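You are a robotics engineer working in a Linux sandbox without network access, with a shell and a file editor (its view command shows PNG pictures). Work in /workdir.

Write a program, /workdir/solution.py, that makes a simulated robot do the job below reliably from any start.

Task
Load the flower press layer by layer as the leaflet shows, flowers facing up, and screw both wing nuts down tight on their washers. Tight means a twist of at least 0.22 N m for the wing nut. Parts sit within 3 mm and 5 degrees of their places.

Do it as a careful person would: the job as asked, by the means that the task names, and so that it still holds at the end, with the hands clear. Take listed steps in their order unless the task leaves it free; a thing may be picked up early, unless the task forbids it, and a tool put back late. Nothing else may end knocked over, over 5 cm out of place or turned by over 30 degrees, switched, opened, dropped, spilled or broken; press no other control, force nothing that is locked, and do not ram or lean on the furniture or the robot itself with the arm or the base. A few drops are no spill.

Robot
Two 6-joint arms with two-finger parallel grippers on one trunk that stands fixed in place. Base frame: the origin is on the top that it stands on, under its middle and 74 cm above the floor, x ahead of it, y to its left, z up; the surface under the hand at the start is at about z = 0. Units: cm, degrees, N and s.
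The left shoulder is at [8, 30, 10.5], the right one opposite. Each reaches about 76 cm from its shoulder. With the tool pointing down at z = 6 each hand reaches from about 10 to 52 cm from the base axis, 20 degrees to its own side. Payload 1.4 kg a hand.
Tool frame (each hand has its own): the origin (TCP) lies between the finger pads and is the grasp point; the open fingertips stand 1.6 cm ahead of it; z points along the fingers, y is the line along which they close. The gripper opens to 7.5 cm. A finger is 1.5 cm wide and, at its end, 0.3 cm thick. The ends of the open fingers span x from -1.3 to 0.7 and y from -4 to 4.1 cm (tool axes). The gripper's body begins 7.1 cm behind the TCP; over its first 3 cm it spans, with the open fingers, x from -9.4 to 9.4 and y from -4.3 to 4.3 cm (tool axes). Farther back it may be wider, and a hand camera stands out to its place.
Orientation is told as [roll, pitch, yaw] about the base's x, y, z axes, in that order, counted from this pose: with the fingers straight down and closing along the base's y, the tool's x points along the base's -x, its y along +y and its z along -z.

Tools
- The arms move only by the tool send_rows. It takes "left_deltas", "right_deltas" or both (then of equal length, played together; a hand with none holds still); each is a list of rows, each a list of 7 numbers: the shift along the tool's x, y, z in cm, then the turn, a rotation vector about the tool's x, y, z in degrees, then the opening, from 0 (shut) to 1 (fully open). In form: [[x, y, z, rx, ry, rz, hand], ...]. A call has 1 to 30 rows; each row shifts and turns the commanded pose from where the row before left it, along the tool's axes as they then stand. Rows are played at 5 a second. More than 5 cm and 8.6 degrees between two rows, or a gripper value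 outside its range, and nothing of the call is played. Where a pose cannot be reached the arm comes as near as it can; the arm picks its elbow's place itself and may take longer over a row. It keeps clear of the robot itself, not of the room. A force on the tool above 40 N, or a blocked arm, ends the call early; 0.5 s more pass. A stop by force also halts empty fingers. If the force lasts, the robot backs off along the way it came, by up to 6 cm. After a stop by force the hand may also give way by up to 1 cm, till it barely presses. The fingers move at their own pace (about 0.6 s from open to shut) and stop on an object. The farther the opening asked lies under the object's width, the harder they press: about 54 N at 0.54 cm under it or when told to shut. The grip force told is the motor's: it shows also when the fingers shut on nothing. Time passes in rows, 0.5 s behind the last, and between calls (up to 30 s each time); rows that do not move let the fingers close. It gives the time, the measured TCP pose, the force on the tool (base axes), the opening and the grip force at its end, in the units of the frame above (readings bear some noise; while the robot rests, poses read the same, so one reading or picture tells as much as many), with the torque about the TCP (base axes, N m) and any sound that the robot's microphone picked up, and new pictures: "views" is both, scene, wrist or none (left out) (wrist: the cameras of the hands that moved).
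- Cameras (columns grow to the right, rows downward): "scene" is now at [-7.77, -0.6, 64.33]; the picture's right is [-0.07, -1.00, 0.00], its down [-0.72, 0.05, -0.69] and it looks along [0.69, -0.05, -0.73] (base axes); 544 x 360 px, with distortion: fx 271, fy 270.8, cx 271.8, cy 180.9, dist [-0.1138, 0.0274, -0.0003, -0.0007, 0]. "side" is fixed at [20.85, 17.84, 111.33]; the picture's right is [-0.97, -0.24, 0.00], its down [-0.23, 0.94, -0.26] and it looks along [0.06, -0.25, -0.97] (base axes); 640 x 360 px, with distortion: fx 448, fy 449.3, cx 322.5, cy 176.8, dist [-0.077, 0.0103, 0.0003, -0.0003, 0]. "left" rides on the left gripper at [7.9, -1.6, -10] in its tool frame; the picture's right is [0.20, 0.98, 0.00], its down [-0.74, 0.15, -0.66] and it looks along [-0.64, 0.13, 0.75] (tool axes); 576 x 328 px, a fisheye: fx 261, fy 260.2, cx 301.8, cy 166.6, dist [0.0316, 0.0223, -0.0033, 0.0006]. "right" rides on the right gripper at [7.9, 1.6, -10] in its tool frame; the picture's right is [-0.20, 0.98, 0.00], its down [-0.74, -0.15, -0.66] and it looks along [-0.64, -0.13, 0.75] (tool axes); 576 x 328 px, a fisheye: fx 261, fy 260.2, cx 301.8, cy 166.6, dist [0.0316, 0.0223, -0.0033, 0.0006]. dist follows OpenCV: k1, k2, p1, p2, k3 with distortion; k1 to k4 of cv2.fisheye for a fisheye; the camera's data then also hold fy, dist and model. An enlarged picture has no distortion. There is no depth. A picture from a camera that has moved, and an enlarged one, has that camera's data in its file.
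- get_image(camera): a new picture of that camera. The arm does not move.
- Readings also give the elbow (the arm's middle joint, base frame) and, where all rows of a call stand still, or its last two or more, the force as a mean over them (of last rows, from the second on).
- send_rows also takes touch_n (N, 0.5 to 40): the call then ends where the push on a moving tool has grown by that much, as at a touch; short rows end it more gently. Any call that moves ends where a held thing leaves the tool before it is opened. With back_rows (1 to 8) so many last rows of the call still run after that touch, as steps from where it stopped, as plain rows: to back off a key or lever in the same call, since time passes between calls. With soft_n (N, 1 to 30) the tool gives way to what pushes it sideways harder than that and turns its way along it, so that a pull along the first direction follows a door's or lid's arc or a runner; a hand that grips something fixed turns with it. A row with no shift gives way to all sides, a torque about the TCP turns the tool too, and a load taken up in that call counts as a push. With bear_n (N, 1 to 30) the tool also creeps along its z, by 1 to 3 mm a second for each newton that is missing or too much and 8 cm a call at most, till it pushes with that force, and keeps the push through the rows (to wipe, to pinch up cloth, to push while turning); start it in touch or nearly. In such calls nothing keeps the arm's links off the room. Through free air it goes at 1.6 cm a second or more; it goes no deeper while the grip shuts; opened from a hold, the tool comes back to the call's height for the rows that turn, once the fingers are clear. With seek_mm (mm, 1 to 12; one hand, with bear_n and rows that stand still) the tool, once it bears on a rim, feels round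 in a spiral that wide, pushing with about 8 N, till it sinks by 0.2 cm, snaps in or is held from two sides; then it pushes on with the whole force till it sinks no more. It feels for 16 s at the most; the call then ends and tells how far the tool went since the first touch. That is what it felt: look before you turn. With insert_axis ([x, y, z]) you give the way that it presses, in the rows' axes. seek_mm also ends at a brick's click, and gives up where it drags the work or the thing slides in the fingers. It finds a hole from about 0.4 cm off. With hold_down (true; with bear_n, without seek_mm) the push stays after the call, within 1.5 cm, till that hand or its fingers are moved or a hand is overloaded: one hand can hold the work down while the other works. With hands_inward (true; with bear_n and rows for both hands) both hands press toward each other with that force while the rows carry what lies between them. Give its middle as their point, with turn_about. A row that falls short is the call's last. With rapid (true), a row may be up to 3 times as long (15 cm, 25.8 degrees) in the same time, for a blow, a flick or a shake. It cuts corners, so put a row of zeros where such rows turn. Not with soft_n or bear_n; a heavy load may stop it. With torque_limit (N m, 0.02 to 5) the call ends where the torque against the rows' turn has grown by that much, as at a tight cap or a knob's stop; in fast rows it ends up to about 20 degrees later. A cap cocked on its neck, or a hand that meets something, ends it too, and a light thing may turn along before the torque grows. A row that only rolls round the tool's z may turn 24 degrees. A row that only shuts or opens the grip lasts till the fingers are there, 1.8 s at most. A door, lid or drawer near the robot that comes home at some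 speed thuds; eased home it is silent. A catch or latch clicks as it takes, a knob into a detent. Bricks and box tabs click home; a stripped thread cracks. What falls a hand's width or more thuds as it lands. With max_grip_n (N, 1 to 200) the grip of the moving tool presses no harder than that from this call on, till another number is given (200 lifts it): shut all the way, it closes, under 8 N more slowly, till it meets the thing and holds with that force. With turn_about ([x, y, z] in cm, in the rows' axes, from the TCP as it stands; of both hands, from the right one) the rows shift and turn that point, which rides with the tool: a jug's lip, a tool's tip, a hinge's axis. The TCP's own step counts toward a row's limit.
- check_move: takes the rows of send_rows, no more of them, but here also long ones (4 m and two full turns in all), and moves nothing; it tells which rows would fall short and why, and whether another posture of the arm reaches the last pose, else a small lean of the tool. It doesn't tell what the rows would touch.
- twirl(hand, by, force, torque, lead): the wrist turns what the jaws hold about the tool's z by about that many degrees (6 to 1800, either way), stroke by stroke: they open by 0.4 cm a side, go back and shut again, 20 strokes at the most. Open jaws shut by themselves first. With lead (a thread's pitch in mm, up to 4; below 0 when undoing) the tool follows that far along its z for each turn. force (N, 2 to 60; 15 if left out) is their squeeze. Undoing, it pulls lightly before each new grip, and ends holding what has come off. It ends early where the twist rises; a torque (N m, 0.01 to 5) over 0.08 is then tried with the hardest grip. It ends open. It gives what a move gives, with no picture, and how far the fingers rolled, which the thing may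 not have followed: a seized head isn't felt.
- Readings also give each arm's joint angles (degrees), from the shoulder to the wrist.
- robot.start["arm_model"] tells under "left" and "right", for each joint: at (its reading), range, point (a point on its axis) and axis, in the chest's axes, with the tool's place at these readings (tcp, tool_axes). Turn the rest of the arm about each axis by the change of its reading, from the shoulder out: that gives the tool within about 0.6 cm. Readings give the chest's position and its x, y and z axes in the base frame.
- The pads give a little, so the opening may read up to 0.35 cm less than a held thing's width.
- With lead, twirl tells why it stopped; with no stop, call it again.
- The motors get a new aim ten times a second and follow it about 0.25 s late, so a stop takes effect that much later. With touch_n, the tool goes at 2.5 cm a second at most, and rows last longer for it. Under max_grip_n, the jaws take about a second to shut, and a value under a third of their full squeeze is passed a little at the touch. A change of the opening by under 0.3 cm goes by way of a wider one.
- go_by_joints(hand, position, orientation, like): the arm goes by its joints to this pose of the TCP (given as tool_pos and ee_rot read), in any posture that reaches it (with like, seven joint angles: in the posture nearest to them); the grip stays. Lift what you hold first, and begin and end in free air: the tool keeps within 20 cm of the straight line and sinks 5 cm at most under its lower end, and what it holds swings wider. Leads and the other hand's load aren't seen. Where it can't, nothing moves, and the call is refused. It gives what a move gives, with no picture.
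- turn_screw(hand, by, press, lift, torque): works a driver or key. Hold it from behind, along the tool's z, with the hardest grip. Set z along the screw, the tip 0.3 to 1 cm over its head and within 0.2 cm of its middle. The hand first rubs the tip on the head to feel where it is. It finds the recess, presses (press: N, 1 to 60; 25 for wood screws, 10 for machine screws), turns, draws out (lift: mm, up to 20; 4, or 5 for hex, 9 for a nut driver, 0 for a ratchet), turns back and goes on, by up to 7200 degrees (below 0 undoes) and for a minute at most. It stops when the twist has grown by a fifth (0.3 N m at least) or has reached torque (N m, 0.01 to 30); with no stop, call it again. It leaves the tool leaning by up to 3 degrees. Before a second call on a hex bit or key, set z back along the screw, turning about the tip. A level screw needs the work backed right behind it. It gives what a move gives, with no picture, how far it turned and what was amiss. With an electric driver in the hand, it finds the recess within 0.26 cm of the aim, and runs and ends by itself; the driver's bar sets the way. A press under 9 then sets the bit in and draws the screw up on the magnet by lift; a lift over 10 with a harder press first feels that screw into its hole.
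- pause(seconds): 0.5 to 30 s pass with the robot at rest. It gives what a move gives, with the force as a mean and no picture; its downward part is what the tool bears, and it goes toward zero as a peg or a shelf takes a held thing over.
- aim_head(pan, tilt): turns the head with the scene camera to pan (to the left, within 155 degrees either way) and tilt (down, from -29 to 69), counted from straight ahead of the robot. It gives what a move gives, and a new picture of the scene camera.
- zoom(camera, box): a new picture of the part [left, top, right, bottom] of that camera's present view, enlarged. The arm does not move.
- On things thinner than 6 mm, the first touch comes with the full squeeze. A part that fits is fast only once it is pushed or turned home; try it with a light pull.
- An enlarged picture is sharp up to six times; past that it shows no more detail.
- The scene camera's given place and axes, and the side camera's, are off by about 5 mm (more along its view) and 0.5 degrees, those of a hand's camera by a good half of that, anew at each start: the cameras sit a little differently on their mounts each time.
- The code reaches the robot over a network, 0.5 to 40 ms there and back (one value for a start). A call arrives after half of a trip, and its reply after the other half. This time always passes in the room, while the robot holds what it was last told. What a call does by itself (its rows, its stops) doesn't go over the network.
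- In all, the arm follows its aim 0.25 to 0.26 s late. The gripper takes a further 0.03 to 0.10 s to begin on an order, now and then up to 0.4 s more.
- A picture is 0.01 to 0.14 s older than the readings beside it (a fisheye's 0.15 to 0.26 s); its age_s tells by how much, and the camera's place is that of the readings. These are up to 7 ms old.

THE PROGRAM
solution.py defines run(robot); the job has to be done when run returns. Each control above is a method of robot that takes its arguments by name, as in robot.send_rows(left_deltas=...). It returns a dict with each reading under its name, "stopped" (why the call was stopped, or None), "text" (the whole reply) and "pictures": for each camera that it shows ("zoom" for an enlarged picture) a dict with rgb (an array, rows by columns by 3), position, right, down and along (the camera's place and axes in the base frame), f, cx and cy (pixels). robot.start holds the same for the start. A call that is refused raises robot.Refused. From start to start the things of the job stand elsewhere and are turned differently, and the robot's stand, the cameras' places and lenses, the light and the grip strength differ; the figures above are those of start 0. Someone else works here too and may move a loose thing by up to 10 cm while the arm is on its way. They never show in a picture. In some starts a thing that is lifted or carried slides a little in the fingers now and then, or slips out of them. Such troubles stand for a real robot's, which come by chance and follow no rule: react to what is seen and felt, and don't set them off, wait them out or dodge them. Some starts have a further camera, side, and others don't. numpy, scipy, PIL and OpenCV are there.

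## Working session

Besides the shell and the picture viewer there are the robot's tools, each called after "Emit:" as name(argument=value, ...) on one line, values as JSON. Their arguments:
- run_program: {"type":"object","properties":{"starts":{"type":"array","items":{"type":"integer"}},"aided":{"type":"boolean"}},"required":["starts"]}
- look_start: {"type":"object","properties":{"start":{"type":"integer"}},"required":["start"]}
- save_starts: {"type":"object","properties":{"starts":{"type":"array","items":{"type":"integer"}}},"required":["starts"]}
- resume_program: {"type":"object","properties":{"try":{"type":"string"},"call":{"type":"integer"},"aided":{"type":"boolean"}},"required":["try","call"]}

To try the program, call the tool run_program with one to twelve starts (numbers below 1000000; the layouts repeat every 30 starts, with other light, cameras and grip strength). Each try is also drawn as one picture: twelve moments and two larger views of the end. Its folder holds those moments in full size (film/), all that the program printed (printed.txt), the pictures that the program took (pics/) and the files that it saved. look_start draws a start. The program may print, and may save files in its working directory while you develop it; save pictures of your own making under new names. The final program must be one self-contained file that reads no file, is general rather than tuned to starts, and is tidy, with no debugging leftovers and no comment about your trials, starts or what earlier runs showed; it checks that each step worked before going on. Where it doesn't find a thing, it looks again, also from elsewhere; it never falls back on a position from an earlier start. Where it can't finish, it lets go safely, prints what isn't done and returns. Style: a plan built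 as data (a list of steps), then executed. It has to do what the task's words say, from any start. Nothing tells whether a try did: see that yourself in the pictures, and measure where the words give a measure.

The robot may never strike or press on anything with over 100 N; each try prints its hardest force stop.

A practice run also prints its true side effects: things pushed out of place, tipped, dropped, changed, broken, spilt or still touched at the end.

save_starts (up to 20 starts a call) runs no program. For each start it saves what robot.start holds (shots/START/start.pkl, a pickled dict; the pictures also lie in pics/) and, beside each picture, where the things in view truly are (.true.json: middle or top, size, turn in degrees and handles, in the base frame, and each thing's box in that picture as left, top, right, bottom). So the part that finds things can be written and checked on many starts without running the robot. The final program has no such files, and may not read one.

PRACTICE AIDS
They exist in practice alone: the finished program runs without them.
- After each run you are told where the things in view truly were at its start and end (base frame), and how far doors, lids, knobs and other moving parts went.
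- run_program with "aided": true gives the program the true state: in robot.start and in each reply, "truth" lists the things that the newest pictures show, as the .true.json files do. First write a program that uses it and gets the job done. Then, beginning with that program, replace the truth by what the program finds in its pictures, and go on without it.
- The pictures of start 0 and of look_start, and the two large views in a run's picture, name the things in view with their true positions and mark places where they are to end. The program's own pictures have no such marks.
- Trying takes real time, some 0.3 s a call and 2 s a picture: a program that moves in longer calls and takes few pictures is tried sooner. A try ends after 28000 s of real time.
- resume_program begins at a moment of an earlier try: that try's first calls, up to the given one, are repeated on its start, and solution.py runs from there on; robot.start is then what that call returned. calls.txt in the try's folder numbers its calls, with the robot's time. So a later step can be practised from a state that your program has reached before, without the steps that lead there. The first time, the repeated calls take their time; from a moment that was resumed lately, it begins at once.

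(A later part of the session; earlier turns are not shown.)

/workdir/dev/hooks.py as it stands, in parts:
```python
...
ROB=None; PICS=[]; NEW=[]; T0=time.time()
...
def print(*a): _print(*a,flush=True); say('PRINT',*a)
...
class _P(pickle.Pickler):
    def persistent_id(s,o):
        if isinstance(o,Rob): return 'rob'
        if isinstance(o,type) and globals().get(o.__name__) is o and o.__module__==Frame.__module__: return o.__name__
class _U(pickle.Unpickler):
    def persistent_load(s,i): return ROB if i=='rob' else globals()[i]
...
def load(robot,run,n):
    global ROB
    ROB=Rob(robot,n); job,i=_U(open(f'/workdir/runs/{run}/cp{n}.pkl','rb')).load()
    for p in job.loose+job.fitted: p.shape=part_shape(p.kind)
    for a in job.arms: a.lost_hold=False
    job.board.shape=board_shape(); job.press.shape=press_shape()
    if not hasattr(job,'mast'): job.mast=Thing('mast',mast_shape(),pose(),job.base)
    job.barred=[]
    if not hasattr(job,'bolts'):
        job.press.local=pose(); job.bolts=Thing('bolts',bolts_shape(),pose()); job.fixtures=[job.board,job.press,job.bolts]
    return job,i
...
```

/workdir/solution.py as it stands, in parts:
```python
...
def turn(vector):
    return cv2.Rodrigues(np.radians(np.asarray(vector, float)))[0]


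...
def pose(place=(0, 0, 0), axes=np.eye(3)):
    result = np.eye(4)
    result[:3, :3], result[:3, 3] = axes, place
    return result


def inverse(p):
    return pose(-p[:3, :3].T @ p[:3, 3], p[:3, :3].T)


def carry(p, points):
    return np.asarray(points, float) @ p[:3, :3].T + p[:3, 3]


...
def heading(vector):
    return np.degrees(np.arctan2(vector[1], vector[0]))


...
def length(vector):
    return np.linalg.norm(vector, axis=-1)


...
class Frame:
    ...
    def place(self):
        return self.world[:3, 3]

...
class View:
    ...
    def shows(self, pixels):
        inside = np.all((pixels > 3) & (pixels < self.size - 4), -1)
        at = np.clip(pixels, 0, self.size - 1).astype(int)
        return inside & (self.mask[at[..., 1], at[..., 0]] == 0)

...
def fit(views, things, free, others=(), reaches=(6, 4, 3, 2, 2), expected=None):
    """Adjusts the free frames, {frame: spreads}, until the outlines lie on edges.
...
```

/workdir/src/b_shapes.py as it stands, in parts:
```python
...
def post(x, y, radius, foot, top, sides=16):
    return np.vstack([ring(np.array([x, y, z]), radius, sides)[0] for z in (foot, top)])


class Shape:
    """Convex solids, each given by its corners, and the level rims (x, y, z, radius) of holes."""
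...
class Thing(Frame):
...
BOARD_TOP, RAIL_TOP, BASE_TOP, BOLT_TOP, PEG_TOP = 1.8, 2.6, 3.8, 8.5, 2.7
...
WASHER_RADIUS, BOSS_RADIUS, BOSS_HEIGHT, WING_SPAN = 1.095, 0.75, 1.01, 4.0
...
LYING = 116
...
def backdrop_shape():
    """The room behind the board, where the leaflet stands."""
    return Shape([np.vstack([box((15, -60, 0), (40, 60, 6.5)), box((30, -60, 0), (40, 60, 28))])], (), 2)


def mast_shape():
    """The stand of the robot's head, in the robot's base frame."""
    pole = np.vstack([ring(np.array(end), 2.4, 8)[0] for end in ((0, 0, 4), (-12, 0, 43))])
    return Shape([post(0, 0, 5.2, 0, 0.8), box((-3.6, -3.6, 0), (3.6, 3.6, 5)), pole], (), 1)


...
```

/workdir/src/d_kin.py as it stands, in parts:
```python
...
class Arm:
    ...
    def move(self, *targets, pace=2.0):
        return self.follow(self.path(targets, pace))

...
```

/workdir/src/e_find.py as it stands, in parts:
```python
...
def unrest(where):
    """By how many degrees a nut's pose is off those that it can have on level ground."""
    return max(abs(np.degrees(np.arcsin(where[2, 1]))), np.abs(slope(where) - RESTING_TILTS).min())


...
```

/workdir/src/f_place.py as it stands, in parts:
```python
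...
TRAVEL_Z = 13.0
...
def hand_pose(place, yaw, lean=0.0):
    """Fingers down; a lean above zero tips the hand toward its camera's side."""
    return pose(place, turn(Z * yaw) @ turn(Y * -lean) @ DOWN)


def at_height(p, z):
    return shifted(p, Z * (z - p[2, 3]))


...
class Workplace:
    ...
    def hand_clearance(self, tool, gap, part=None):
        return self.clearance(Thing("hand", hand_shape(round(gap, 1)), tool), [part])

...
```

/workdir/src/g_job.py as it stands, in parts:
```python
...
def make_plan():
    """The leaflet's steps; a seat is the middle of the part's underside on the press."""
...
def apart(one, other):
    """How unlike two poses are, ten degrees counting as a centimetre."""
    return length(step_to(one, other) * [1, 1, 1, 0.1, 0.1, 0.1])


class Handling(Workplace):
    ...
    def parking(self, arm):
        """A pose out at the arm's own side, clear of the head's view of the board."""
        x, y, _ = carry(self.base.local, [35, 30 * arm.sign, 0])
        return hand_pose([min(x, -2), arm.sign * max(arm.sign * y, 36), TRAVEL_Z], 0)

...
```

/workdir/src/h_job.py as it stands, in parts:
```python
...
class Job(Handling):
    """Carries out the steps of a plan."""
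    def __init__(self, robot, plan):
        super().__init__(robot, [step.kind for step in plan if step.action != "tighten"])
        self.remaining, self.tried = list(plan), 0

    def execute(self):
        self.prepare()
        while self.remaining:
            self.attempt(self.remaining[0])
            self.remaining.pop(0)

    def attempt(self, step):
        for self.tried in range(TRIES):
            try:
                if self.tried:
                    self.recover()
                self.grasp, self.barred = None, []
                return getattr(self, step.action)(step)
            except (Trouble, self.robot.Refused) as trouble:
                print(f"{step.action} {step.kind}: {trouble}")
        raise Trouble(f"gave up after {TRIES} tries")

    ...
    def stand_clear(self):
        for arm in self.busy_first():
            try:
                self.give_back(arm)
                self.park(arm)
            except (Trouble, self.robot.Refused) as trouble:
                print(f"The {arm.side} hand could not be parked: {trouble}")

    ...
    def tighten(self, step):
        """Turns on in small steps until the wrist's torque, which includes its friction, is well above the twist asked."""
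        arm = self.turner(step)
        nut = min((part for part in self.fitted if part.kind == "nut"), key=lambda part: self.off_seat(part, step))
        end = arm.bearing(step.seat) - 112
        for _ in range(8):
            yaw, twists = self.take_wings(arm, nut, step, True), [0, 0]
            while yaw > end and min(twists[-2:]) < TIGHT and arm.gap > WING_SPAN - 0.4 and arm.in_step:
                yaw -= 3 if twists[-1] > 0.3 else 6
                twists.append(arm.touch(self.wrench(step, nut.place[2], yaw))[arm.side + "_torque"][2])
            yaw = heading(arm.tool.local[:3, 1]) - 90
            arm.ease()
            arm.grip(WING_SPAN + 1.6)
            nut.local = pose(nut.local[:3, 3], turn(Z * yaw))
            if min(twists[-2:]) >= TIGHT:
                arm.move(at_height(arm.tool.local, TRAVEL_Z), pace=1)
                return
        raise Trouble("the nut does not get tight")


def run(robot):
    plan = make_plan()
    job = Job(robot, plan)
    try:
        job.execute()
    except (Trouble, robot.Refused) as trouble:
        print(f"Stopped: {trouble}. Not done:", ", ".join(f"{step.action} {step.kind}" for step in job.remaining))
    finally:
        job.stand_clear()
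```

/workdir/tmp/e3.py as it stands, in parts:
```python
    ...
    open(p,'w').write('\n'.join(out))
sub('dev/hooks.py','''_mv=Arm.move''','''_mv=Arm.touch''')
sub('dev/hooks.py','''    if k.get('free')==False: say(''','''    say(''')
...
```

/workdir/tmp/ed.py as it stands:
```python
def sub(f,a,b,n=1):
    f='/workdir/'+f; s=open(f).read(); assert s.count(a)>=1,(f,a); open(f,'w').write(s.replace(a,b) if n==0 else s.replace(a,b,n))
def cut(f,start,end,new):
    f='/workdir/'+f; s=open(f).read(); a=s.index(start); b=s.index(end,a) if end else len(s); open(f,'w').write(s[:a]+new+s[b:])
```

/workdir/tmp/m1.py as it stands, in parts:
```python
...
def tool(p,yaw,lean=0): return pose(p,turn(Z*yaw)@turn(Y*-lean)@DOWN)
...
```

Emit:
run_program(starts=[55,145,175,205], aided=true)

```text
start 55: the program ran to its end; ended at 185 s after 99 calls; force stops 0; side effects: none; picture: runs/040_start55/film.png
truly, at the start (base frame, cm): press card middle [25.7, 17.5, 2.8], turned -90.0 degrees; yellow flower sheet middle [33.9, -33.5, 2.8], turned -90.0 degrees; white blotter middle [33.9, 17.5, 2.8], turned -90.0 degrees; press card middle [17.5, -33.5, 2.8], turned -90.0 degrees; blue flower sheet middle [17.5, 17.5, 2.8], turned -90.0 degrees; white blotter middle [42.1, 17.5, 2.8], turned -90.0 degrees; press plate middle [25.7, -33.5, 3.2], turned -90.0 degrees; press washer middle [21.5, -5.0, 2.9], turned -90.0 degrees; press washer middle [21.5, -11.0, 2.9], turned -90.0 degrees; wing nut middle [11.1, -1.6, 1.1], turned -56.0 degrees; wing nut middle [15.7, -17.1, 2.9], turned -54.0 degrees; flower press leaflet middle [57.3, 22.4, 13.3], turned -90.0 degrees; yellow painting shirt middle [57.1, -23.9, 3.8], its own corners (two of the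 hem, then the upper outer ends) [[59.4, -20.9, 0.5], [58.4, -26.7, 0.5], [60.3, -33.4, 0.5], [52.8, -18.9, 0.5]], the middle of its top edge [56.7, -27.4, 6.4], 18% lying open; washing basket middle [57.7, -25.0, 3.0], turned -90.0 degrees; press base middle [32.5, -8.0, 5.1], turned -90.0 degrees; drawing board middle [29.5, -8.0, 1.5], turned -90.0 degrees
truly, at the end (base frame, cm): press card middle [25.7, 17.5, 2.8], turned -90.0 degrees; yellow flower sheet middle [33.9, -33.5, 2.8], turned -90.0 degrees; white blotter middle [33.9, 17.5, 2.8], turned -90.0 degrees; press card middle [17.5, -33.5, 2.8], turned -90.0 degrees; blue flower sheet middle [17.5, 17.5, 2.8], turned -90.0 degrees; white blotter middle [42.1, 17.5, 2.8], turned -90.0 degrees; press plate middle [25.7, -33.5, 3.2], turned -90.0 degrees; press washer middle [21.5, -5.0, 2.9], turned -90.0 degrees; press washer middle [21.5, -11.0, 2.9], turned -90.0 degrees; wing nut middle [39.7, -0.6, 2.9], turned 47.0 degrees; wing nut middle [39.6, -15.2, 2.9], turned 29.0 degrees; flower press leaflet middle [57.3, 22.4, 13.3], turned -90.0 degrees; washing basket middle [57.7, -54.0, 3.0], turned -90.0 degrees; blue painting shirt middle [58.3, -55.1, 3.8], its own corners (two of the hem, then the upper outer ends) [[56.0, -58.1, 0.5], [57.0, -52.3, 0.5], [55.1, -45.6, 0.5], [62.6, -60.1, 0.5]], the middle of its top edge [58.7, -51.6, 6.4], 17% lying open; yellow painting shirt middle [57.1, -23.9, 3.8], its own corners (two of the hem, then the upper outer ends) [[59.4, -20.9, 0.5], [58.4, -26.7, 0.5], [60.3, -33.4, 0.5], [52.8, -18.9, 0.5]], the middle of its top edge [56.7, -27.4, 6.4], 18% lying open; washing basket middle [57.7, -25.0, 3.0], turned -90.0 degrees
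force [0]
FETCHED 28
FETCHED 91
DONE 96 226

start 145: the program ran to its end; ended at 193 s after 103 calls; force stops 0; side effects: none; picture: runs/040_start145/film.png
truly, at the start (base frame, cm): press card middle [25.7, 17.5, 2.8], turned -90.0 degrees; yellow flower sheet middle [33.9, -33.5, 2.8], turned -90.0 degrees; white blotter middle [33.9, 17.5, 2.8], turned -90.0 degrees; press card middle [17.5, -33.5, 2.8], turned -90.0 degrees; blue flower sheet middle [17.5, 17.5, 2.8], turned -90.0 degrees; white blotter middle [42.1, 17.5, 2.8], turned -90.0 degrees; press plate middle [25.7, -33.5, 3.2], turned -90.0 degrees; press washer middle [21.5, -5.0, 2.9], turned -90.0 degrees; press washer middle [21.5, -11.0, 2.9], turned -90.0 degrees; wing nut middle [11.1, -1.6, 1.1], turned -56.0 degrees; wing nut middle [15.7, -17.1, 2.9], turned -54.0 degrees; flower press leaflet middle [57.3, 22.4, 13.3], turned -90.0 degrees; yellow painting shirt middle [57.1, -23.9, 3.8], its own corners (two of the hem, then the upper outer ends) [[59.4, -20.9, 0.5], [58.4, -26.7, 0.5], [60.3, -33.4, 0.5], [52.8, -18.9, 0.5]], the middle of its top edge [56.7, -27.4, 6.4], 18% lying open; washing basket middle [57.7, -25.0, 3.0], turned -90.0 degrees; press base middle [32.5, -8.0, 5.1], turned -90.0 degrees; drawing board middle [29.5, -8.0, 1.5], turned -90.0 degrees
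truly, at the end (base frame, cm): press card middle [25.7, 17.5, 2.8], turned -90.0 degrees; yellow flower sheet middle [33.9, -33.5, 2.8], turned -90.0 degrees; white blotter middle [33.9, 17.5, 2.8], turned -90.0 degrees; press card middle [17.5, -33.5, 2.8], turned -90.0 degrees; blue flower sheet middle [17.5, 17.5, 2.8], turned -90.0 degrees; white blotter middle [42.1, 17.5, 2.8], turned -90.0 degrees; press plate middle [25.7, -33.5, 3.2], turned -90.0 degrees; press washer middle [21.5, -5.0, 2.9], turned -90.0 degrees; press washer middle [21.5, -11.0, 2.9], turned -90.0 degrees; wing nut middle [39.4, -0.5, 2.9], turned 48.0 degrees; wing nut middle [39.4, -14.9, 2.9], turned 28.0 degrees; flower press leaflet middle [57.3, 22.4, 13.3], turned -90.0 degrees; washing basket middle [57.7, -54.0, 3.0], turned -90.0 degrees; blue painting shirt middle [58.3, -55.1, 3.8], its own corners (two of the hem, then the upper outer ends) [[56.0, -58.1, 0.5], [57.0, -52.3, 0.5], [55.1, -45.6, 0.5], [62.6, -60.1, 0.5]], the middle of its top edge [58.7, -51.6, 6.4], 17% lying open; yellow painting shirt middle [57.1, -23.9, 3.8], its own corners (two of the hem, then the upper outer ends) [[59.4, -20.9, 0.5], [58.4, -26.7, 0.5], [60.3, -33.4, 0.5], [52.8, -18.9, 0.5]], the middle of its top edge [56.7, -27.4, 6.4], 18% lying open; washing basket middle [57.7, -25.0, 3.0], turned -90.0 degrees
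force [0]
FETCHED 28
FETCHED 95
DONE 100 245

start 175: the program ran to its end; ended at 183 s after 102 calls; force stops 0; side effects: none; picture: runs/040_start175/film.png
truly, at the start (base frame, cm): press card middle [25.7, 17.5, 2.8], turned -90.0 degrees; yellow flower sheet middle [33.9, -33.5, 2.8], turned -90.0 degrees; white blotter middle [33.9, 17.5, 2.8], turned -90.0 degrees; press card middle [17.5, -33.5, 2.8], turned -90.0 degrees; blue flower sheet middle [17.5, 17.5, 2.8], turned -90.0 degrees; white blotter middle [42.1, 17.5, 2.8], turned -90.0 degrees; press plate middle [25.7, -33.5, 3.2], turned -90.0 degrees; press washer middle [21.5, -5.0, 2.9], turned -90.0 degrees; press washer middle [21.5, -11.0, 2.9], turned -90.0 degrees; wing nut middle [11.1, -1.6, 1.1], turned -56.0 degrees; wing nut middle [15.7, -17.1, 2.9], turned -54.0 degrees; flower press leaflet middle [57.3, 22.4, 13.3], turned -90.0 degrees; yellow painting shirt middle [57.1, -23.9, 3.8], its own corners (two of the hem, then the upper outer ends) [[59.4, -20.9, 0.5], [58.4, -26.7, 0.5], [60.3, -33.4, 0.5], [52.8, -18.9, 0.5]], the middle of its top edge [56.7, -27.4, 6.4], 18% lying open; washing basket middle [57.7, -25.0, 3.0], turned -90.0 degrees; press base middle [32.5, -8.0, 5.1], turned -90.0 degrees; drawing board middle [29.5, -8.0, 1.5], turned -90.0 degrees
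truly, at the end (base frame, cm): press card middle [25.7, 17.5, 2.8], turned -90.0 degrees; yellow flower sheet middle [33.9, -33.5, 2.8], turned -90.0 degrees; white blotter middle [33.9, 17.5, 2.8], turned -90.0 degrees; press card middle [17.5, -33.5, 2.8], turned -90.0 degrees; blue flower sheet middle [17.5, 17.5, 2.8], turned -90.0 degrees; white blotter middle [42.1, 17.5, 2.8], turned -90.0 degrees; press plate middle [25.7, -33.5, 3.2], turned -90.0 degrees; press washer middle [21.5, -5.0, 2.9], turned -90.0 degrees; press washer middle [21.5, -11.0, 2.9], turned -90.0 degrees; wing nut middle [39.9, -0.6, 2.9], turned 49.0 degrees; wing nut middle [39.7, -15.3, 2.9], turned 30.0 degrees; flower press leaflet middle [57.3, 22.4, 13.3], turned -90.0 degrees; washing basket middle [57.7, -54.0, 3.0], turned -90.0 degrees; blue painting shirt middle [58.3, -55.1, 3.8], its own corners (two of the hem, then the upper outer ends) [[56.0, -58.1, 0.5], [57.0, -52.3, 0.5], [55.1, -45.6, 0.5], [62.6, -60.1, 0.5]], the middle of its top edge [58.7, -51.6, 6.4], 17% lying open; yellow painting shirt middle [57.1, -23.9, 3.8], its own corners (two of the hem, then the upper outer ends) [[59.4, -20.9, 0.5], [58.4, -26.7, 0.5], [60.3, -33.4, 0.5], [52.8, -18.9, 0.5]], the middle of its top edge [56.7, -27.4, 6.4], 18% lying open; washing basket middle [57.7, -25.0, 3.0], turned -90.0 degrees
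force [0]
FETCHED 28
FETCHED 94
DONE 99 231

start 205: the program ran to its end; ended at 205 s after 106 calls; force stops 0; side effects: none; picture: runs/040_start205/film.png
truly, at the start (base frame, cm): press card middle [25.7, 17.5, 2.8], turned -90.0 degrees; yellow flower sheet middle [33.9, -33.5, 2.8], turned -90.0 degrees; white blotter middle [33.9, 17.5, 2.8], turned -90.0 degrees; press card middle [17.5, -33.5, 2.8], turned -90.0 degrees; blue flower sheet middle [17.5, 17.5, 2.8], turned -90.0 degrees; white blotter middle [42.1, 17.5, 2.8], turned -90.0 degrees; press plate middle [25.7, -33.5, 3.2], turned -90.0 degrees; press washer middle [21.5, -5.0, 2.9], turned -90.0 degrees; press washer middle [21.5, -11.0, 2.9], turned -90.0 degrees; wing nut middle [11.1, -1.6, 1.1], turned -56.0 degrees; wing nut middle [15.7, -17.1, 2.9], turned -54.0 degrees; flower press leaflet middle [57.3, 22.4, 13.3], turned -90.0 degrees; yellow painting shirt middle [57.1, -23.9, 3.8], its own corners (two of the hem, then the upper outer ends) [[59.4, -20.9, 0.5], [58.4, -26.7, 0.5], [60.3, -33.4, 0.5], [52.8, -18.9, 0.5]], the middle of its top edge [56.7, -27.4, 6.4], 18% lying open; washing basket middle [57.7, -25.0, 3.0], turned -90.0 degrees; press base middle [32.5, -8.0, 5.1], turned -90.0 degrees; drawing board middle [29.5, -8.0, 1.5], turned -90.0 degrees
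truly, at the end (base frame, cm): press card middle [25.7, 17.5, 2.8], turned -90.0 degrees; yellow flower sheet middle [33.9, -33.5, 2.8], turned -90.0 degrees; white blotter middle [33.9, 17.5, 2.8], turned -90.0 degrees; press card middle [17.5, -33.5, 2.8], turned -90.0 degrees; blue flower sheet middle [17.5, 17.5, 2.8], turned -90.0 degrees; white blotter middle [42.1, 17.5, 2.8], turned -90.0 degrees; press plate middle [25.7, -33.5, 3.2], turned -90.0 degrees; press washer middle [21.5, -5.0, 2.9], turned -90.0 degrees; press washer middle [21.5, -11.0, 2.9], turned -90.0 degrees; wing nut middle [40.2, -0.7, 2.9], turned 48.0 degrees; wing nut middle [40.0, -15.5, 2.9], turned 30.0 degrees; flower press leaflet middle [57.3, 22.4, 13.3], turned -90.0 degrees; washing basket middle [57.7, -54.0, 3.0], turned -90.0 degrees; blue painting shirt middle [58.3, -55.1, 3.8], its own corners (two of the hem, then the upper outer ends) [[56.0, -58.1, 0.5], [57.0, -52.3, 0.5], [55.1, -45.6, 0.5], [62.6, -60.1, 0.5]], the middle of its top edge [58.7, -51.6, 6.4], 17% lying open; yellow painting shirt middle [57.1, -23.9, 3.8], its own corners (two of the hem, then the upper outer ends) [[59.4, -20.9, 0.5], [58.4, -26.7, 0.5], [60.3, -33.4, 0.5], [52.8, -18.9, 0.5]], the middle of its top edge [56.7, -27.4, 6.4], 18% lying open; washing basket middle [57.7, -25.0, 3.0], turned -90.0 degrees
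force [0]
FETCHED 32
FETCHED 98
DONE 103 256
```

```bash
cd /workdir && ls shots | sort -n | tr '\n' ' ' && ls shots/1 shots/1/pics && python3 - <<'EOF'
import json,glob,cv2,numpy as np
tiles=[]
for s in range(30):
    f=glob.glob(f'shots/{s}/pics/*scene.true.json')
    if not f: continue
    T=json.load(open(f[0])); T=T if isinstance(T,list) else T.get('things',T)
    im=cv2.imread(f[0].replace('.true.json','.png'))
    L=[t for t in T if 'leaflet' in t['name']]
    if not L: print(s,'no leaflet'); continue
    k=[k for k in L[0] if 'box' in k][0]; b=np.array(L[0][k]).round().astype(int).clip(0)
    c=im[b[1]:b[3],b[0]:b[2]]
    c=cv2.resize(c,(250,170),interpolation=cv2.INTER_CUBIC); cv2.putText(c,str(s),(2,14),0,.5,(0,0,255),1); tiles.append(c)
while len(tiles)%6: tiles.append(tiles[0]*0)
cv2.imwrite('tmp/leaflets.png',np.vstack([np.hstack(tiles[i:i+6]) for i in range(0,len(tiles),6)]))
EOF
```

```text
0 1 2 3 4 5 6 7 8 9 10 11 12 13 14 15 16 17 18 19 20 21 22 23 24 25 26 27 28 29 shots/1:
pics
start.pkl

shots/1/pics:
000_left.json
000_left.png
000_left.true.json
000_right.json
000_right.png
000_right.true.json
000_scene.json
000_scene.png
000_scene.true.json
000_side.json
000_side.png
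000_side.true.json
```

View /workdir/tmp/leaflets.png

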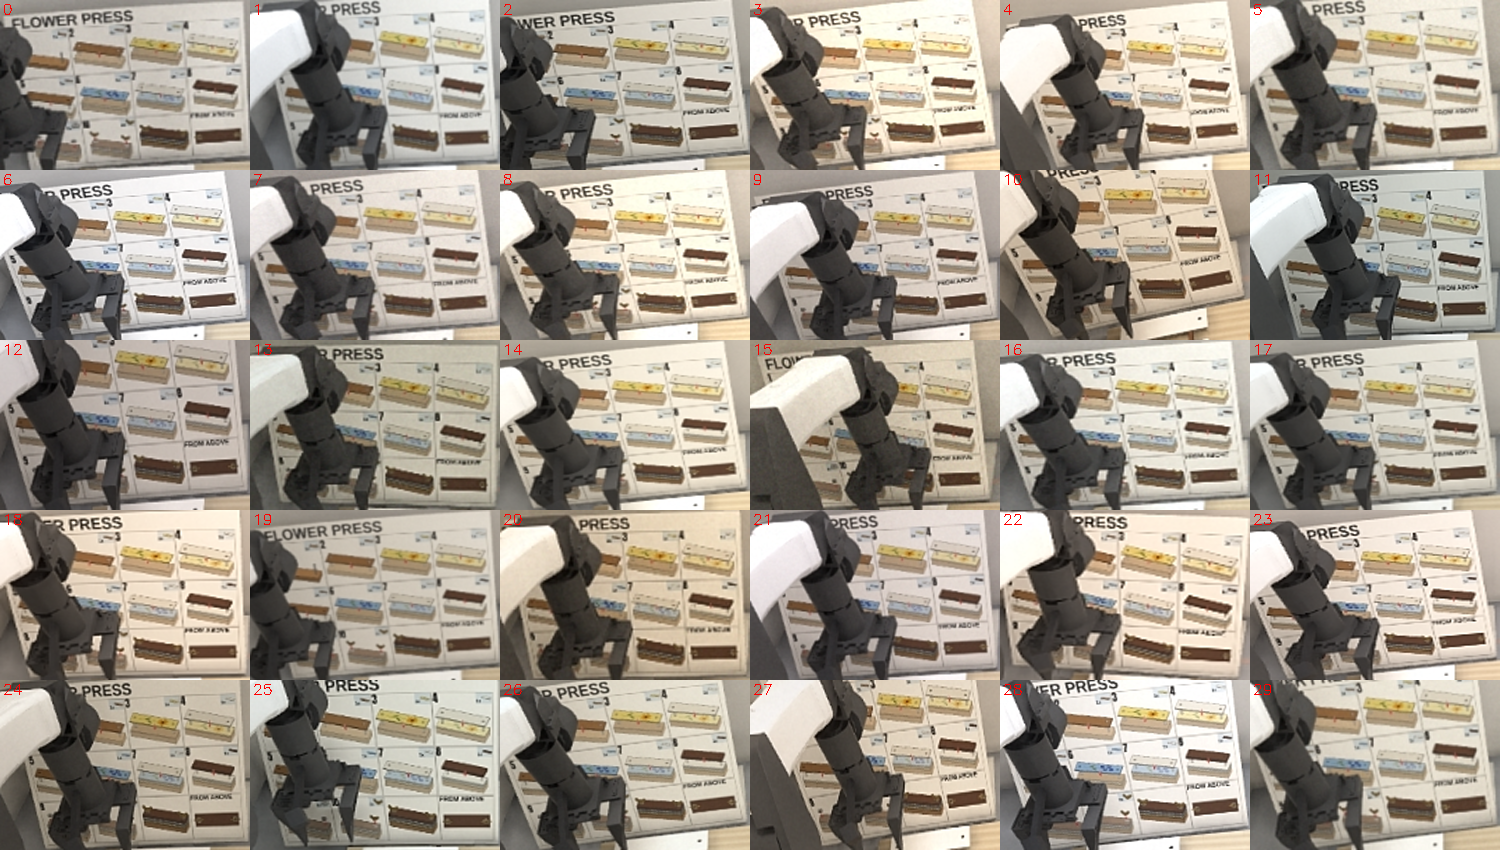

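```bash
cd /workdir && sed -n 110,217p src/c_vision.py && cat src/*.py > tmp/all.py && python3 - <<'EOF'
import ast,re,collections
s=open('/workdir/tmp/all.py').read(); t=ast.parse(s)
names=collections.Counter(re.findall(r'[A-Za-z_]\w*',s))
for n in ast.walk(t):
    if isinstance(n,(ast.FunctionDef,ast.ClassDef)) and names[n.name]<2: print('unused def',n.name)
    if isinstance(n,ast.Name) and isinstance(n.ctx,ast.Store) and names[n.id]<2: print('unused var',n.id,n.lineno)
    if isinstance(n,ast.Attribute) and isinstance(n.ctx,ast.Store) and names[n.attr]<2: print('unused attr',n.attr)
for f in ast.walk(t):
    if isinstance(f,ast.FunctionDef):
        st={n.id for n in ast.walk(f) if isinstance(n,ast.Name) and isinstance(n.ctx,ast.Store)}|{a.arg for a in f.args.args}
        ld={n.id for n in ast.walk(f) if isinstance(n,ast.Name) and isinstance(n.ctx,ast.Load)}
        u=st-ld-{'_','self'}
        if u: print(f.name,u)
L=[len(l) for l in s.split('\n')]; print(len(L),max(L),sum(l>120 for l in L),sum(l>130 for l in L))
EOF
```

```text
        profile = self.view.sample(lines).mean(2)
        strength = length(ndimage.gaussian_filter1d(profile, 1.6, axis=1, order=1)) * 2
        peak = np.zeros(strength.shape, bool)
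        peak[:, 1:-1] = (strength[:, 1:-1] >= strength[:, :-2]) & (strength[:, 1:-1] > strength[:, 2:])
        worth = peak * np.sqrt(strength) * np.exp(-0.5 * (offsets / reach) ** 2) * (np.abs(offsets) <= reach)
        best, row = np.clip(worth.argmax(1), 1, len(offsets) - 2), np.arange(len(self.at))
        before, top, after = (strength[row, best + i] for i in (-1, 0, 1))
        offset = offsets[best] + 0.5 * np.clip(0.5 * (before - after) / (before - 2 * top + after - 1e-9), -1, 1)
        self.edge = self.at + offset[:, None] * self.normal
        self.trust = self.weight * np.clip(top / 3 - 1, 0, 1) * (np.abs(offset) <= reach) * self.view.shows(self.edge)

    def misses(self):
        return ((self.view.pixels(self.points, self.thing) - self.edge) * self.normal).sum(1)


def traces_of(views, things, others):
    traces = [Trace(view, thing, others) for view in views for thing in things]
    return [trace for trace in traces if len(trace.points) > 2]


def search(views, things, frame, steps, others=(), blur=1.5):
    """Moves the frame by that one of the steps which lays the outlines best on edges."""
    traces, start = traces_of(views, things, others), frame.local
    scores = np.zeros(len(steps))
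    for trace in traces:
        stride = max(1, len(trace.points) * len(steps) // 400000, int(0.7 / trace.weight.mean()))
        trace.points, trace.weight = trace.points[::stride], trace.weight[::stride] * stride
        trace.bin = np.round(np.arctan2(*trace.normal[::stride].T[::-1]) / (np.pi / 8)).astype(int) % 8
    candidates = [nudged(start, step) for step in steps]
    placed = {}
    for used in {t.thing for t in traces} | {t.view.frame for t in traces}:
        worlds = []
        for frame.local in candidates if depends(used, frame) else [start]:
            worlds.append(used.world)
        placed[used] = np.array(worlds)
    for trace in traces:
        into = np.linalg.inv(placed[trace.view.frame]) @ placed[trace.thing]
        at = trace.view.project(trace.points @ into[:, :3, :3].transpose(0, 2, 1) + into[:, None, :3, 3])
        at = np.clip(np.rint(at), 0, trace.view.size - 1).astype(int)
        scores += trace.view.edge_maps(blur)[trace.bin, at[..., 1], at[..., 0]] @ trace.weight
    frame.local = candidates[int(scores.argmax())] if traces else start
    return scores.max() / (sum(trace.weight.sum() for trace in traces) + 1e-9)


def match_gleam(view, solid, shifts):
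    """That one of the shifts which lays a convex solid best on a patch that is bright in blue; none if no patch shows."""
    region = np.zeros_like(view.mask)
    cv2.fillConvexPoly(region, cv2.convexHull(view.pixels(solid).round().astype(np.int32)), 1)
    moves = view.pixels(solid.mean(0) + shifts) - view.pixels(solid.mean(0))
    pixels = 2.0 * np.argwhere(region[::2, ::2])[:, ::-1] + moves[:, None]
    shown = view.shows(pixels)
    if shown.sum() > 0.05 * shown.size:
        blue = np.log(view.sample(pixels)[..., 2] + 5)
        dark, bright = np.percentile(blue[shown], [25, 95])
        if bright - dark > 0.75:
            scores = (np.clip(4 * ((blue - dark) / (bright - dark) - 0.45), -1, 1) * shown).mean(1)
            return shifts[np.argmax(scores - 0.1 * length(shifts) ** 2)]
    return np.zeros(3)


def depends(frame, ancestor):
    return frame is not None and (frame is ancestor or depends(frame.parent, ancestor))


def fit(views, things, free, others=(), reaches=(6, 4, 3, 2, 2), expected=None):
    """Adjusts the free frames, {frame: spreads}, until the outlines lie on edges.

    Returns each thing's agreement with the views.
    """
    expected = {frame: frame.local for frame in free} | (expected or {})
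    spread = np.concatenate([np.asarray(s, float) for s in free.values()]) + 1e-4
    traces = []
    for reach in reaches:
        traces = traces_of(views, things, others)
        if not traces:
            break
        for trace in traces:
            trace.snap(reach)
        misses = [trace.misses() for trace in traces]
        columns = []
        for frame in free:
            start = frame.local
            moved = [depends(t.thing, frame) != depends(t.view.frame, frame) for t in traces]
            for axis in np.eye(6):
                frame.local = nudged(start, 1e-3 * axis)
                columns.append(np.concatenate([(t.misses() - miss) * 1e3 if moves else 0 * miss
                                               for t, miss, moves in zip(traces, misses, moved)]))
            frame.local = start
        jacobian, miss = np.array(columns).T, np.concatenate(misses)
        trust = np.concatenate([trace.trust for trace in traces])
        off = np.concatenate([step_to(frame.local, expected[frame]) for frame in free])
        step = np.zeros(len(off))
        for scale in reach * np.array([0.6, 0.45, 0.3, 0.25, 0.25]):
            weight = trust / (1 + ((miss + jacobian @ step) / scale) ** 2) / (1 + scale ** 2)
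            normal = jacobian.T @ (jacobian * weight[:, None]) + np.diag(spread ** -2)
            step = -np.linalg.solve(normal, jacobian.T @ (weight * miss) + off / spread ** 2)
        for frame, part in zip(free, step.reshape(-1, 6)):
            frame.local = nudged(frame.local, part)
    return {thing: agreement([trace for trace in traces if trace.thing is thing]) for thing in things}


def agreement(traces):
    """The share of an outline that lies on edges, lengthwise or crosswise if that is less, and how much of it shows."""
    if not traces:
        return 0.0, 0.0
    met, shown, lengthwise = joined([(t.trust * (np.abs(t.misses()) < 1.2), t.weight, t.lengthwise) for t in traces])
    shares = [met[group].sum() / shown[group].sum() for group in (lengthwise, ~lengthwise) if shown[group].sum() > 12]
    return min(shares, default=0.0), shown.sum()
outline {'eye'}
2015 142 44 9
```

```bash
cd /workdir && awk 'length>124{print FILENAME":"FNR": "$0}' src/*.py
```

```text
src/b_shapes.py:10:     return start + np.linspace(margin, 1 - margin, count)[:, None] * (end - start), np.tile((end - start) / count, (count, 1))
src/b_shapes.py:117:         solids += [box((-18.3, y - 0.38, BOARD_TOP), (12.4 if s > 0 else 4.1, y + 0.38, RAIL_TOP)) for y in (20.3 * s, 30.7 * s)]
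src/b_shapes.py:146:         return Shape([post(0, 0, BOSS_RADIUS, 0, BOSS_HEIGHT, 32)] + wings, [(0, 0, z, 0.33) for z in (0, BOSS_HEIGHT)], 0.12)
src/b_shapes.py:197:     for points, shape in ((carry(into, one.shape.points), other.shape), (carry(inverse(into), other.shape.points), one.shape)):
src/d_kin.py:203:             aims.append(np.clip(wanted + lag * np.where(way == start_way, 1, 0.9), *(self.chain.limits.T + [[0.3], [-0.3]])))
src/d_kin.py:245:         angles = np.degrees([np.arctan2(axes[2, 1], axes[2, 2]), -np.arcsin(axes[2, 0]), np.arctan2(axes[1, 0], axes[0, 0])])
src/d_kin.py:267:         """Comes down on a pose until the readings put the tool there. Joints stick in short moves, so each takes a run-up."""
src/d_kin.py:303:         joints = list(carry(self.base.world, joints[[0, 1, 2, 3]])) + [carry(self.tool.local, [-4.5, 0, z]) for z in (-18, -11)]
src/d_kin.py:313:         return fit([view], [fingers], {self.camera: [0.3] * 3 + [0.2] * 3}, reaches=(6, 5, 4, 3, 2, 2), expected=expected)[fingers][0]
src/e_find.py:30:             odds = {name: np.exp(-0.5 * length((self.tones - tone) / [0.15, 0.06, 0.07]) ** 2) for name, tone in TONES.items()}
src/e_find.py:160:     """The brass in a view around a point, to compare poses of a nut with. Small patches of glare beside it may be metal too."""
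src/e_find.py:195:         model, seen = (cv2.contourArea(cv2.convexHull(np.argwhere(mask).astype(np.int32))) + 1 for mask in (drawn, self.metal))
src/e_find.py:240:     shared, quality, nut.local = max(results, key=lambda result: result[0] + result[1] + 0.1 * (parent is None and unrest(result[2]) < 8))
src/f_place.py:33:         self.backdrop, self.mast = Thing("backdrop", backdrop_shape(), pose()), Thing("mast", mast_shape(), pose(), self.base)
src/f_place.py:169:         """Masks what might be taken for a part of this kind: the known ones, for washers the mast's foot, for nuts all that is yellow."""
src/f_place.py:212:         """Fits a part that should be near its known pose; a held nut stays between the pads. Returns whether it is there."""
src/f_place.py:226:         """Corrects the hand's place by a lying nut, which the head may have seen earlier, for where little of the board shows."""
src/g_job.py:50:             if other is not arm and length(other.tool.place - self.parking(other)[:3, 3]) > 3 and target[1, 3] * arm.sign < 34:
src/g_job.py:66:         if not any(other is arm and margin >= least and apart(target, old) < least / 4 for other, old, least in self.barred):
src/g_job.py:149:         return min(parts, key=lambda part: 1.1 * length(part.place - step.seat) - length(part.place - rival) - 0.1 * part.place[2])
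src/g_job.py:173:             gap = next((gap for gap in (width + 1.8, width + 0.9) if self.hand_clearance(raised, gap, part) > room + 0.02), None)
src/g_job.py:228:                 cost = z - 10 * level + 0.1 * abs(goal[0] + 12) + 0.03 * length(goal - arm.shoulder) + length(np.cross(first - goal, way)[2:])
src/h_job.py:16:         stances = [*itertools.product((20, 10, 0), (2.5, 1, -1, 4)), (30, 2.5), (30, 4), (0, -2.5), (0, -4), (-10, -2.5), (-20, -2.5)]
src/h_job.py:31:     shares = [0] if abs(roll) < 6 else [share for share in (0, 0.5, 1) if abs(roll * share) < 40 and abs(roll * (1 - share)) < 28]
src/h_job.py:33:         centred = pose(contacts.mean(0), turn(Z * (heading(span) - 90)) @ turn(X * share * roll)) @ hand_pose([0, 0, 0], flip, lean)
src/h_job.py:198:         """Best is a hold on the wing tips along the nut's axis by the arm that is to turn it; next, one to stand it up from."""
src/h_job.py:215:         spots = [(x, y, BOARD_TOP) for x in (-7, -15.5) for y in (-13, -6, 0, 6, 13)] + [(0, y, stack) for y in (-3, -1.5, 0, 1.5, 3)]
src/h_job.py:217:         turns = [turn(unit(np.cross(Z, nut.local[2, :3])) * tilt) for tilt in (0, 8, 16, 24)] + [turn(Y * LYING), turn(Y * -LYING)]
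src/h_job.py:223:             cost = (lean / 35) ** 2 + raised + sum(max(0, length((spot - a.shoulder)[:2]) / 6 - 5.5) ** 2 for a in {arm, turner})
```

```bash
cd /workdir/tmp && python3 - <<'EOF'
from ed import *
sub('src/b_shapes.py','''    return start + np.linspace(margin, 1 - margin, count)[:, None] * (end - start), np.tile((end - start) / count, (count, 1))''',
'''    shares = np.linspace(margin, 1 - margin, count)[:, None]
    return start + shares * (end - start), np.tile((end - start) / count, (count, 1))''')
sub('src/b_shapes.py','''(12.4 if s > 0 else 4.1, y + 0.38, RAIL_TOP)) for y in''','''(12.4 if s > 0 else 4.1, y + 0.38, RAIL_TOP))
                   for y in''')
sub('src/b_shapes.py','''        return Shape([post(0, 0, BOSS_RADIUS, 0, BOSS_HEIGHT, 32)] + wings, [(0, 0, z, 0.33) for z in (0, BOSS_HEIGHT)], 0.12)''',
'''        boss = post(0, 0, BOSS_RADIUS, 0, BOSS_HEIGHT, 32)
        return Shape([boss] + wings, [(0, 0, z, 0.33) for z in (0, BOSS_HEIGHT)], 0.12)''')
sub('src/b_shapes.py','''other.shape), (carry(inverse(into)''','''other.shape),
                          (carry(inverse(into)''')
sub('src/d_kin.py','''            aims.append(np.clip(wanted + lag * np.where(way == start_way, 1, 0.9), *(self.chain.limits.T + [[0.3], [-0.3]])))''',
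'''            aim = wanted + lag * np.where(way == start_way, 1, 0.9)
            aims.append(np.clip(aim, *(self.chain.limits.T + [[0.3], [-0.3]])))''')
sub('src/d_kin.py','''-np.arcsin(axes[2, 0]), np.arctan2(axes[1, 0]''','''-np.arcsin(axes[2, 0]),
                             np.arctan2(axes[1, 0]''')
sub('src/d_kin.py','"""Comes down on a pose until the readings put the tool there. Joints stick in short moves, so each takes a run-up."""',
'"""Comes down on a pose until the readings put the tool there, with a run-up as joints stick in short moves."""')
sub('src/d_kin.py','''        joints = list(carry(self.base.world, joints[[0, 1, 2, 3]])) + [carry(self.tool.local, [-4.5, 0, z]) for z in (-18, -11)]''',
'''        joints = [*carry(self.base.world, joints[:4]), *carry(self.tool.local, [[-4.5, 0, -18], [-4.5, 0, -11]])]''')
sub('src/d_kin.py','''        return fit([view], [fingers], {self.camera: [0.3] * 3 + [0.2] * 3}, reaches=(6, 5, 4, 3, 2, 2), expected=expected)[fingers][0]''',
'''        fit([view], [fingers], {self.camera: [0.3] * 3 + [0.2] * 3}, reaches=(6, 5, 4, 3, 2, 2), expected=expected)''')
sub('src/e_find.py','''[0.15, 0.06, 0.07]) ** 2) for name''','''[0.15, 0.06, 0.07]) ** 2)
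                    for name''')
sub('src/e_find.py','"""The brass in a view around a point, to compare poses of a nut with. Small patches of glare beside it may be metal too."""',
'"""The brass in a view around a point, to compare poses of a nut with. Glare beside it may be metal too."""')
sub('src/e_find.py','''.astype(np.int32))) + 1 for mask in''','''.astype(np.int32))) + 1
                       for mask in''')
sub('src/e_find.py','''    shared, quality, nut.local = max(results, key=lambda result: result[0] + result[1] + 0.1 * (parent is None and unrest(result[2]) < 8))''',
'''    shared, quality, nut.local = max(results, key=lambda r: r[0] + r[1] + 0.1 * (parent is None and unrest(r[2]) < 8))''')
sub('src/f_place.py','''        self.backdrop, self.mast = Thing("backdrop", backdrop_shape(), pose()), Thing("mast", mast_shape(), pose(), self.base)''',
'''        self.backdrop = Thing("backdrop", backdrop_shape(), pose())
        self.mast = Thing("mast", mast_shape(), pose(), self.base)''')
sub('src/f_place.py','''"""Masks what might be taken for a part of this kind: the known ones, for washers the mast's foot, for nuts all that is yellow."""''',
'''"""Masks what might be taken for such a part: the known ones, the mast's foot for washers, yellow for nuts."""''')
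sub('src/f_place.py','"""Fits a part that should be near its known pose; a held nut stays between the pads. Returns whether it is there."""',
'"""Fits a part near its known pose; a held nut stays between the pads. Returns whether it is there."""')
sub('src/f_place.py','''"""Corrects the hand's place by a lying nut, which the head may have seen earlier, for where little of the board shows."""''',
'''"""Where little of the board shows, corrects the hand's place by a lying nut that the head saw earlier."""''')
sub('src/g_job.py','''            if other is not arm and length(other.tool.place - self.parking(other)[:3, 3]) > 3 and target[1, 3] * arm.sign < 34:''',
'''            parked = length(other.tool.place - self.parking(other)[:3, 3]) <= 3
            if other is not arm and not parked and target[1, 3] * arm.sign < 34:''')
sub('src/g_job.py','''        if not any(other is arm and margin >= least and apart(target, old) < least / 4 for other, old, least in self.barred):''',
'''        if not any(other is arm and margin >= least > 4 * apart(target, old) for other, old, least in self.barred):''')
sub('src/g_job.py','''key=lambda part: 1.1 * length(part.place - step.seat) - length(part.place - rival) - 0.1 * part.place[2])''',
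'''key=lambda p: 1.1 * length(p.place - step.seat) - length(p.place - rival) - 0.1 * p.place[2])''')
sub('src/g_job.py','''            gap = next((gap for gap in (width + 1.8, width + 0.9) if self.hand_clearance(raised, gap, part) > room + 0.02), None)''',
'''            gaps = (width + 1.8, width + 0.9)
            gap = next((gap for gap in gaps if self.hand_clearance(raised, gap, part) > room + 0.02), None)''')
sub('src/g_job.py','''                cost = z - 10 * level + 0.1 * abs(goal[0] + 12) + 0.03 * length(goal - arm.shoulder) + length(np.cross(first - goal, way)[2:])''',
'''                off_middle = abs(np.cross(first - goal, way)[2])
                cost = z - 10 * level + 0.1 * abs(goal[0] + 12) + 0.03 * length(goal - arm.shoulder) + off_middle''')
sub('src/h_job.py','''        stances = [*itertools.product((20, 10, 0), (2.5, 1, -1, 4)), (30, 2.5), (30, 4), (0, -2.5), (0, -4), (-10, -2.5), (-20, -2.5)]''',
'''        stances = list(itertools.product((20, 10, 0), (2.5, 1, -1, 4)))
        stances += [(30, 2.5), (30, 4), (0, -2.5), (0, -4), (-10, -2.5), (-20, -2.5)]''')
sub('src/h_job.py','''[share for share in (0, 0.5, 1) if abs(roll * share) < 40 and abs(roll * (1 - share)) < 28]''','''[s for s in (0, 0.5, 1) if abs(roll * s) < 40 and abs(roll * (1 - s)) < 28]''')
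sub('src/h_job.py','''        centred = pose(contacts.mean(0), turn(Z * (heading(span) - 90)) @ turn(X * share * roll)) @ hand_pose([0, 0, 0], flip, lean)''',
'''        axes = turn(Z * (heading(span) - 90)) @ turn(X * share * roll)
        centred = pose(contacts.mean(0), axes) @ hand_pose([0, 0, 0], flip, lean)''')
sub('src/h_job.py','''"""Best is a hold on the wing tips along the nut's axis by the arm that is to turn it; next, one to stand it up from."""''',
'''"""Best is a hold along the nut's axis by the arm that is to turn it; next, one to stand it up from."""''')
sub('src/h_job.py','''(-13, -6, 0, 6, 13)] + [(0, y, stack)''','''(-13, -6, 0, 6, 13)]
        spots += [(0, y, stack)''')
sub('src/h_job.py','''for tilt in (0, 8, 16, 24)] + [turn(Y * LYING), turn(Y * -LYING)]''','''for tilt in (0, 8, 16, 24)]
        turns += [turn(Y * LYING), turn(Y * -LYING)]''')
sub('src/h_job.py','''            cost = (lean / 35) ** 2 + raised + sum(max(0, length((spot - a.shoulder)[:2]) / 6 - 5.5) ** 2 for a in {arm, turner})''',
'''            stretch = sum(max(0, length((spot - a.shoulder)[:2]) / 6 - 5.5) ** 2 for a in {arm, turner})
            cost = (lean / 35) ** 2 + raised + stretch''')
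sub('src/h_job.py','''        self.remaining, self.tried = list(plan), 0
''','''        self.remaining, self.tried = list(plan), 0
        self.mishaps = (Trouble, robot.Refused, ValueError)
''')
sub('src/h_job.py','except (Trouble, self.robot.Refused) as trouble:','except self.mishaps as trouble:',0)
sub('src/h_job.py','''                print(f"{step.action} {step.kind}: {trouble}")''','''                print(f"{step.action} {step.kind}: {trouble}.")''')
sub('src/h_job.py','''                arm.move(at_height(arm.tool.local, TRAVEL_Z), pace=1)
                return
''','''                print(f"The {'left' if step.seat[1] > 0 else 'right'} nut is tight; the wrist read {twists[-1]:.2f} N m.")
                arm.move(at_height(arm.tool.local, TRAVEL_Z), pace=1)
                return
''')
cut('src/h_job.py','def run(robot):',None,'''def run(robot):
    job = Job(robot, make_plan())
    try:
        job.execute()
    except job.mishaps as trouble:
        print(f"Stopped: {trouble}. Not done:", ", ".join(f"{step.action} {step.kind}" for step in job.remaining))
    finally:
        job.stand_clear()
''')
sub('dev/hooks.py',"    job.barred=[]\n","    job.barred=[]; job.mishaps=(Trouble,robot.Refused)\n")
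sub('dev/hooks.py',"        if isinstance(o,Rob): return 'rob'\n","        if isinstance(o,Rob): return 'rob'\n        if o is ROB.Refused: return 'Trouble'\n")
EOF
cd .. && cat src/*.py > solution.py && python3 -c "
import solution as s; print([(p.action,p.kind,tuple(round(x,2) for x in p.seat)) for p in s.make_plan()])" && grep -n "find_mount" solution.py && grep -n -i -E "open\(|pickle|truth|debug|trial" solution.py; cp solution.py tmp/final_v1.py
```

```text
[('lay', 'card', (0, 0, 3.8)), ('lay', 'yellow sheet', (0, 0, 4.19)), ('lay', 'blotter', (0, 0, 4.58)), ('lay', 'card', (0, 0, 4.97)), ('lay', 'blue sheet', (0, 0, 5.36)), ('lay', 'blotter', (0, 0, 5.75)), ('lay', 'plate', (0, 0, 6.14)), ('lay', 'washer', (0, 7.3, 7.33)), ('lay', 'washer', (0, -7.3, 7.33)), ('screw_on', 'nut', (0, 7.3, 7.63)), ('screw_on', 'nut', (0, -7.3, 7.63)), ('tighten', 'nut', (0, 7.3, 7.63)), ('tighten', 'nut', (0, -7.3, 7.63))]
849:    def find_mount(self):
1493:            arm.find_mount()
1077:                trial = nudged(where @ pose(nut.shape.middle), step) @ pose(-nut.shape.middle)
1078:                if (better := overlap(trial)) > score:
1079:                    score, where = better, trial
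1205:        view, trial = self.head_whole, Frame(pose())
1210:        trial.local = at_height(top.match(wood, outside_board, 48, np.arange(-20, 21, 2))[1], 0)
1211:        things = [Thing(t.kind, t.shape, pose(), trial) for t in self.fixtures]
1212:        search([view], things, trial, grid((3, 0.5), (4, 1), 0, 0, 0, (3, 1)), things, 1.2)
1213:        search([view], things[1:], trial, grid((0.9, 0.3), (7, 0.3), 0, 0, 0, 0), things, 1.0)
1214:        search([view], things, trial, grid((0.9, 0.3), (0.6, 0.3), 0, 0, 0, (4, 0.5)), things, 1.0)
1215:        quality = fit([view], things, {trial: [2, 2, 0, 0, 0, 2]}, things, (3, 2, 2))[things[1]][0]
1216:        view.frame, self.base.local = self.head, inverse(trial.local)
```

```bash
cd /workdir && sed -i 's/\btrial\b/moved/g' src/e_find.py && sed -i 's/\btrial\b/board/g' src/f_place.py && sed -n '/def spot_board/,/return quality/p' src/f_place.py && cat src/*.py > solution.py && python3 -c "import solution" && cp solution.py tmp/final_v1.py
```

```text
    def spot_board(self):
        """Finds the board in the head's whole picture. Returns how well it and the press show there."""
        view, board = self.head_whole, Frame(pose())
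        view.frame = Frame(self.head.local)
        top = TopView([view], [35, 0, BOARD_TOP], (35, 70), 1.5)
        warmth = top.tones[..., 1] - top.tones[..., 2]
        wood = np.clip((warmth - np.percentile(warmth[top.seen_by == 0], 20)) / 0.1 - 1, -1, 1) * (top.seen_by == 0)
        board.local = at_height(top.match(wood, outside_board, 48, np.arange(-20, 21, 2))[1], 0)
        things = [Thing(t.kind, t.shape, pose(), board) for t in self.fixtures]
        search([view], things, board, grid((3, 0.5), (4, 1), 0, 0, 0, (3, 1)), things, 1.2)
        search([view], things[1:], board, grid((0.9, 0.3), (7, 0.3), 0, 0, 0, 0), things, 1.0)
        search([view], things, board, grid((0.9, 0.3), (0.6, 0.3), 0, 0, 0, (4, 0.5)), things, 1.0)
        quality = fit([view], things, {board: [2, 2, 0, 0, 0, 2]}, things, (3, 2, 2))[things[1]][0]
        view.frame, self.base.local = self.head, inverse(board.local)
        for arm in self.arms:
            arm.take(arm.reply)
        return quality
```

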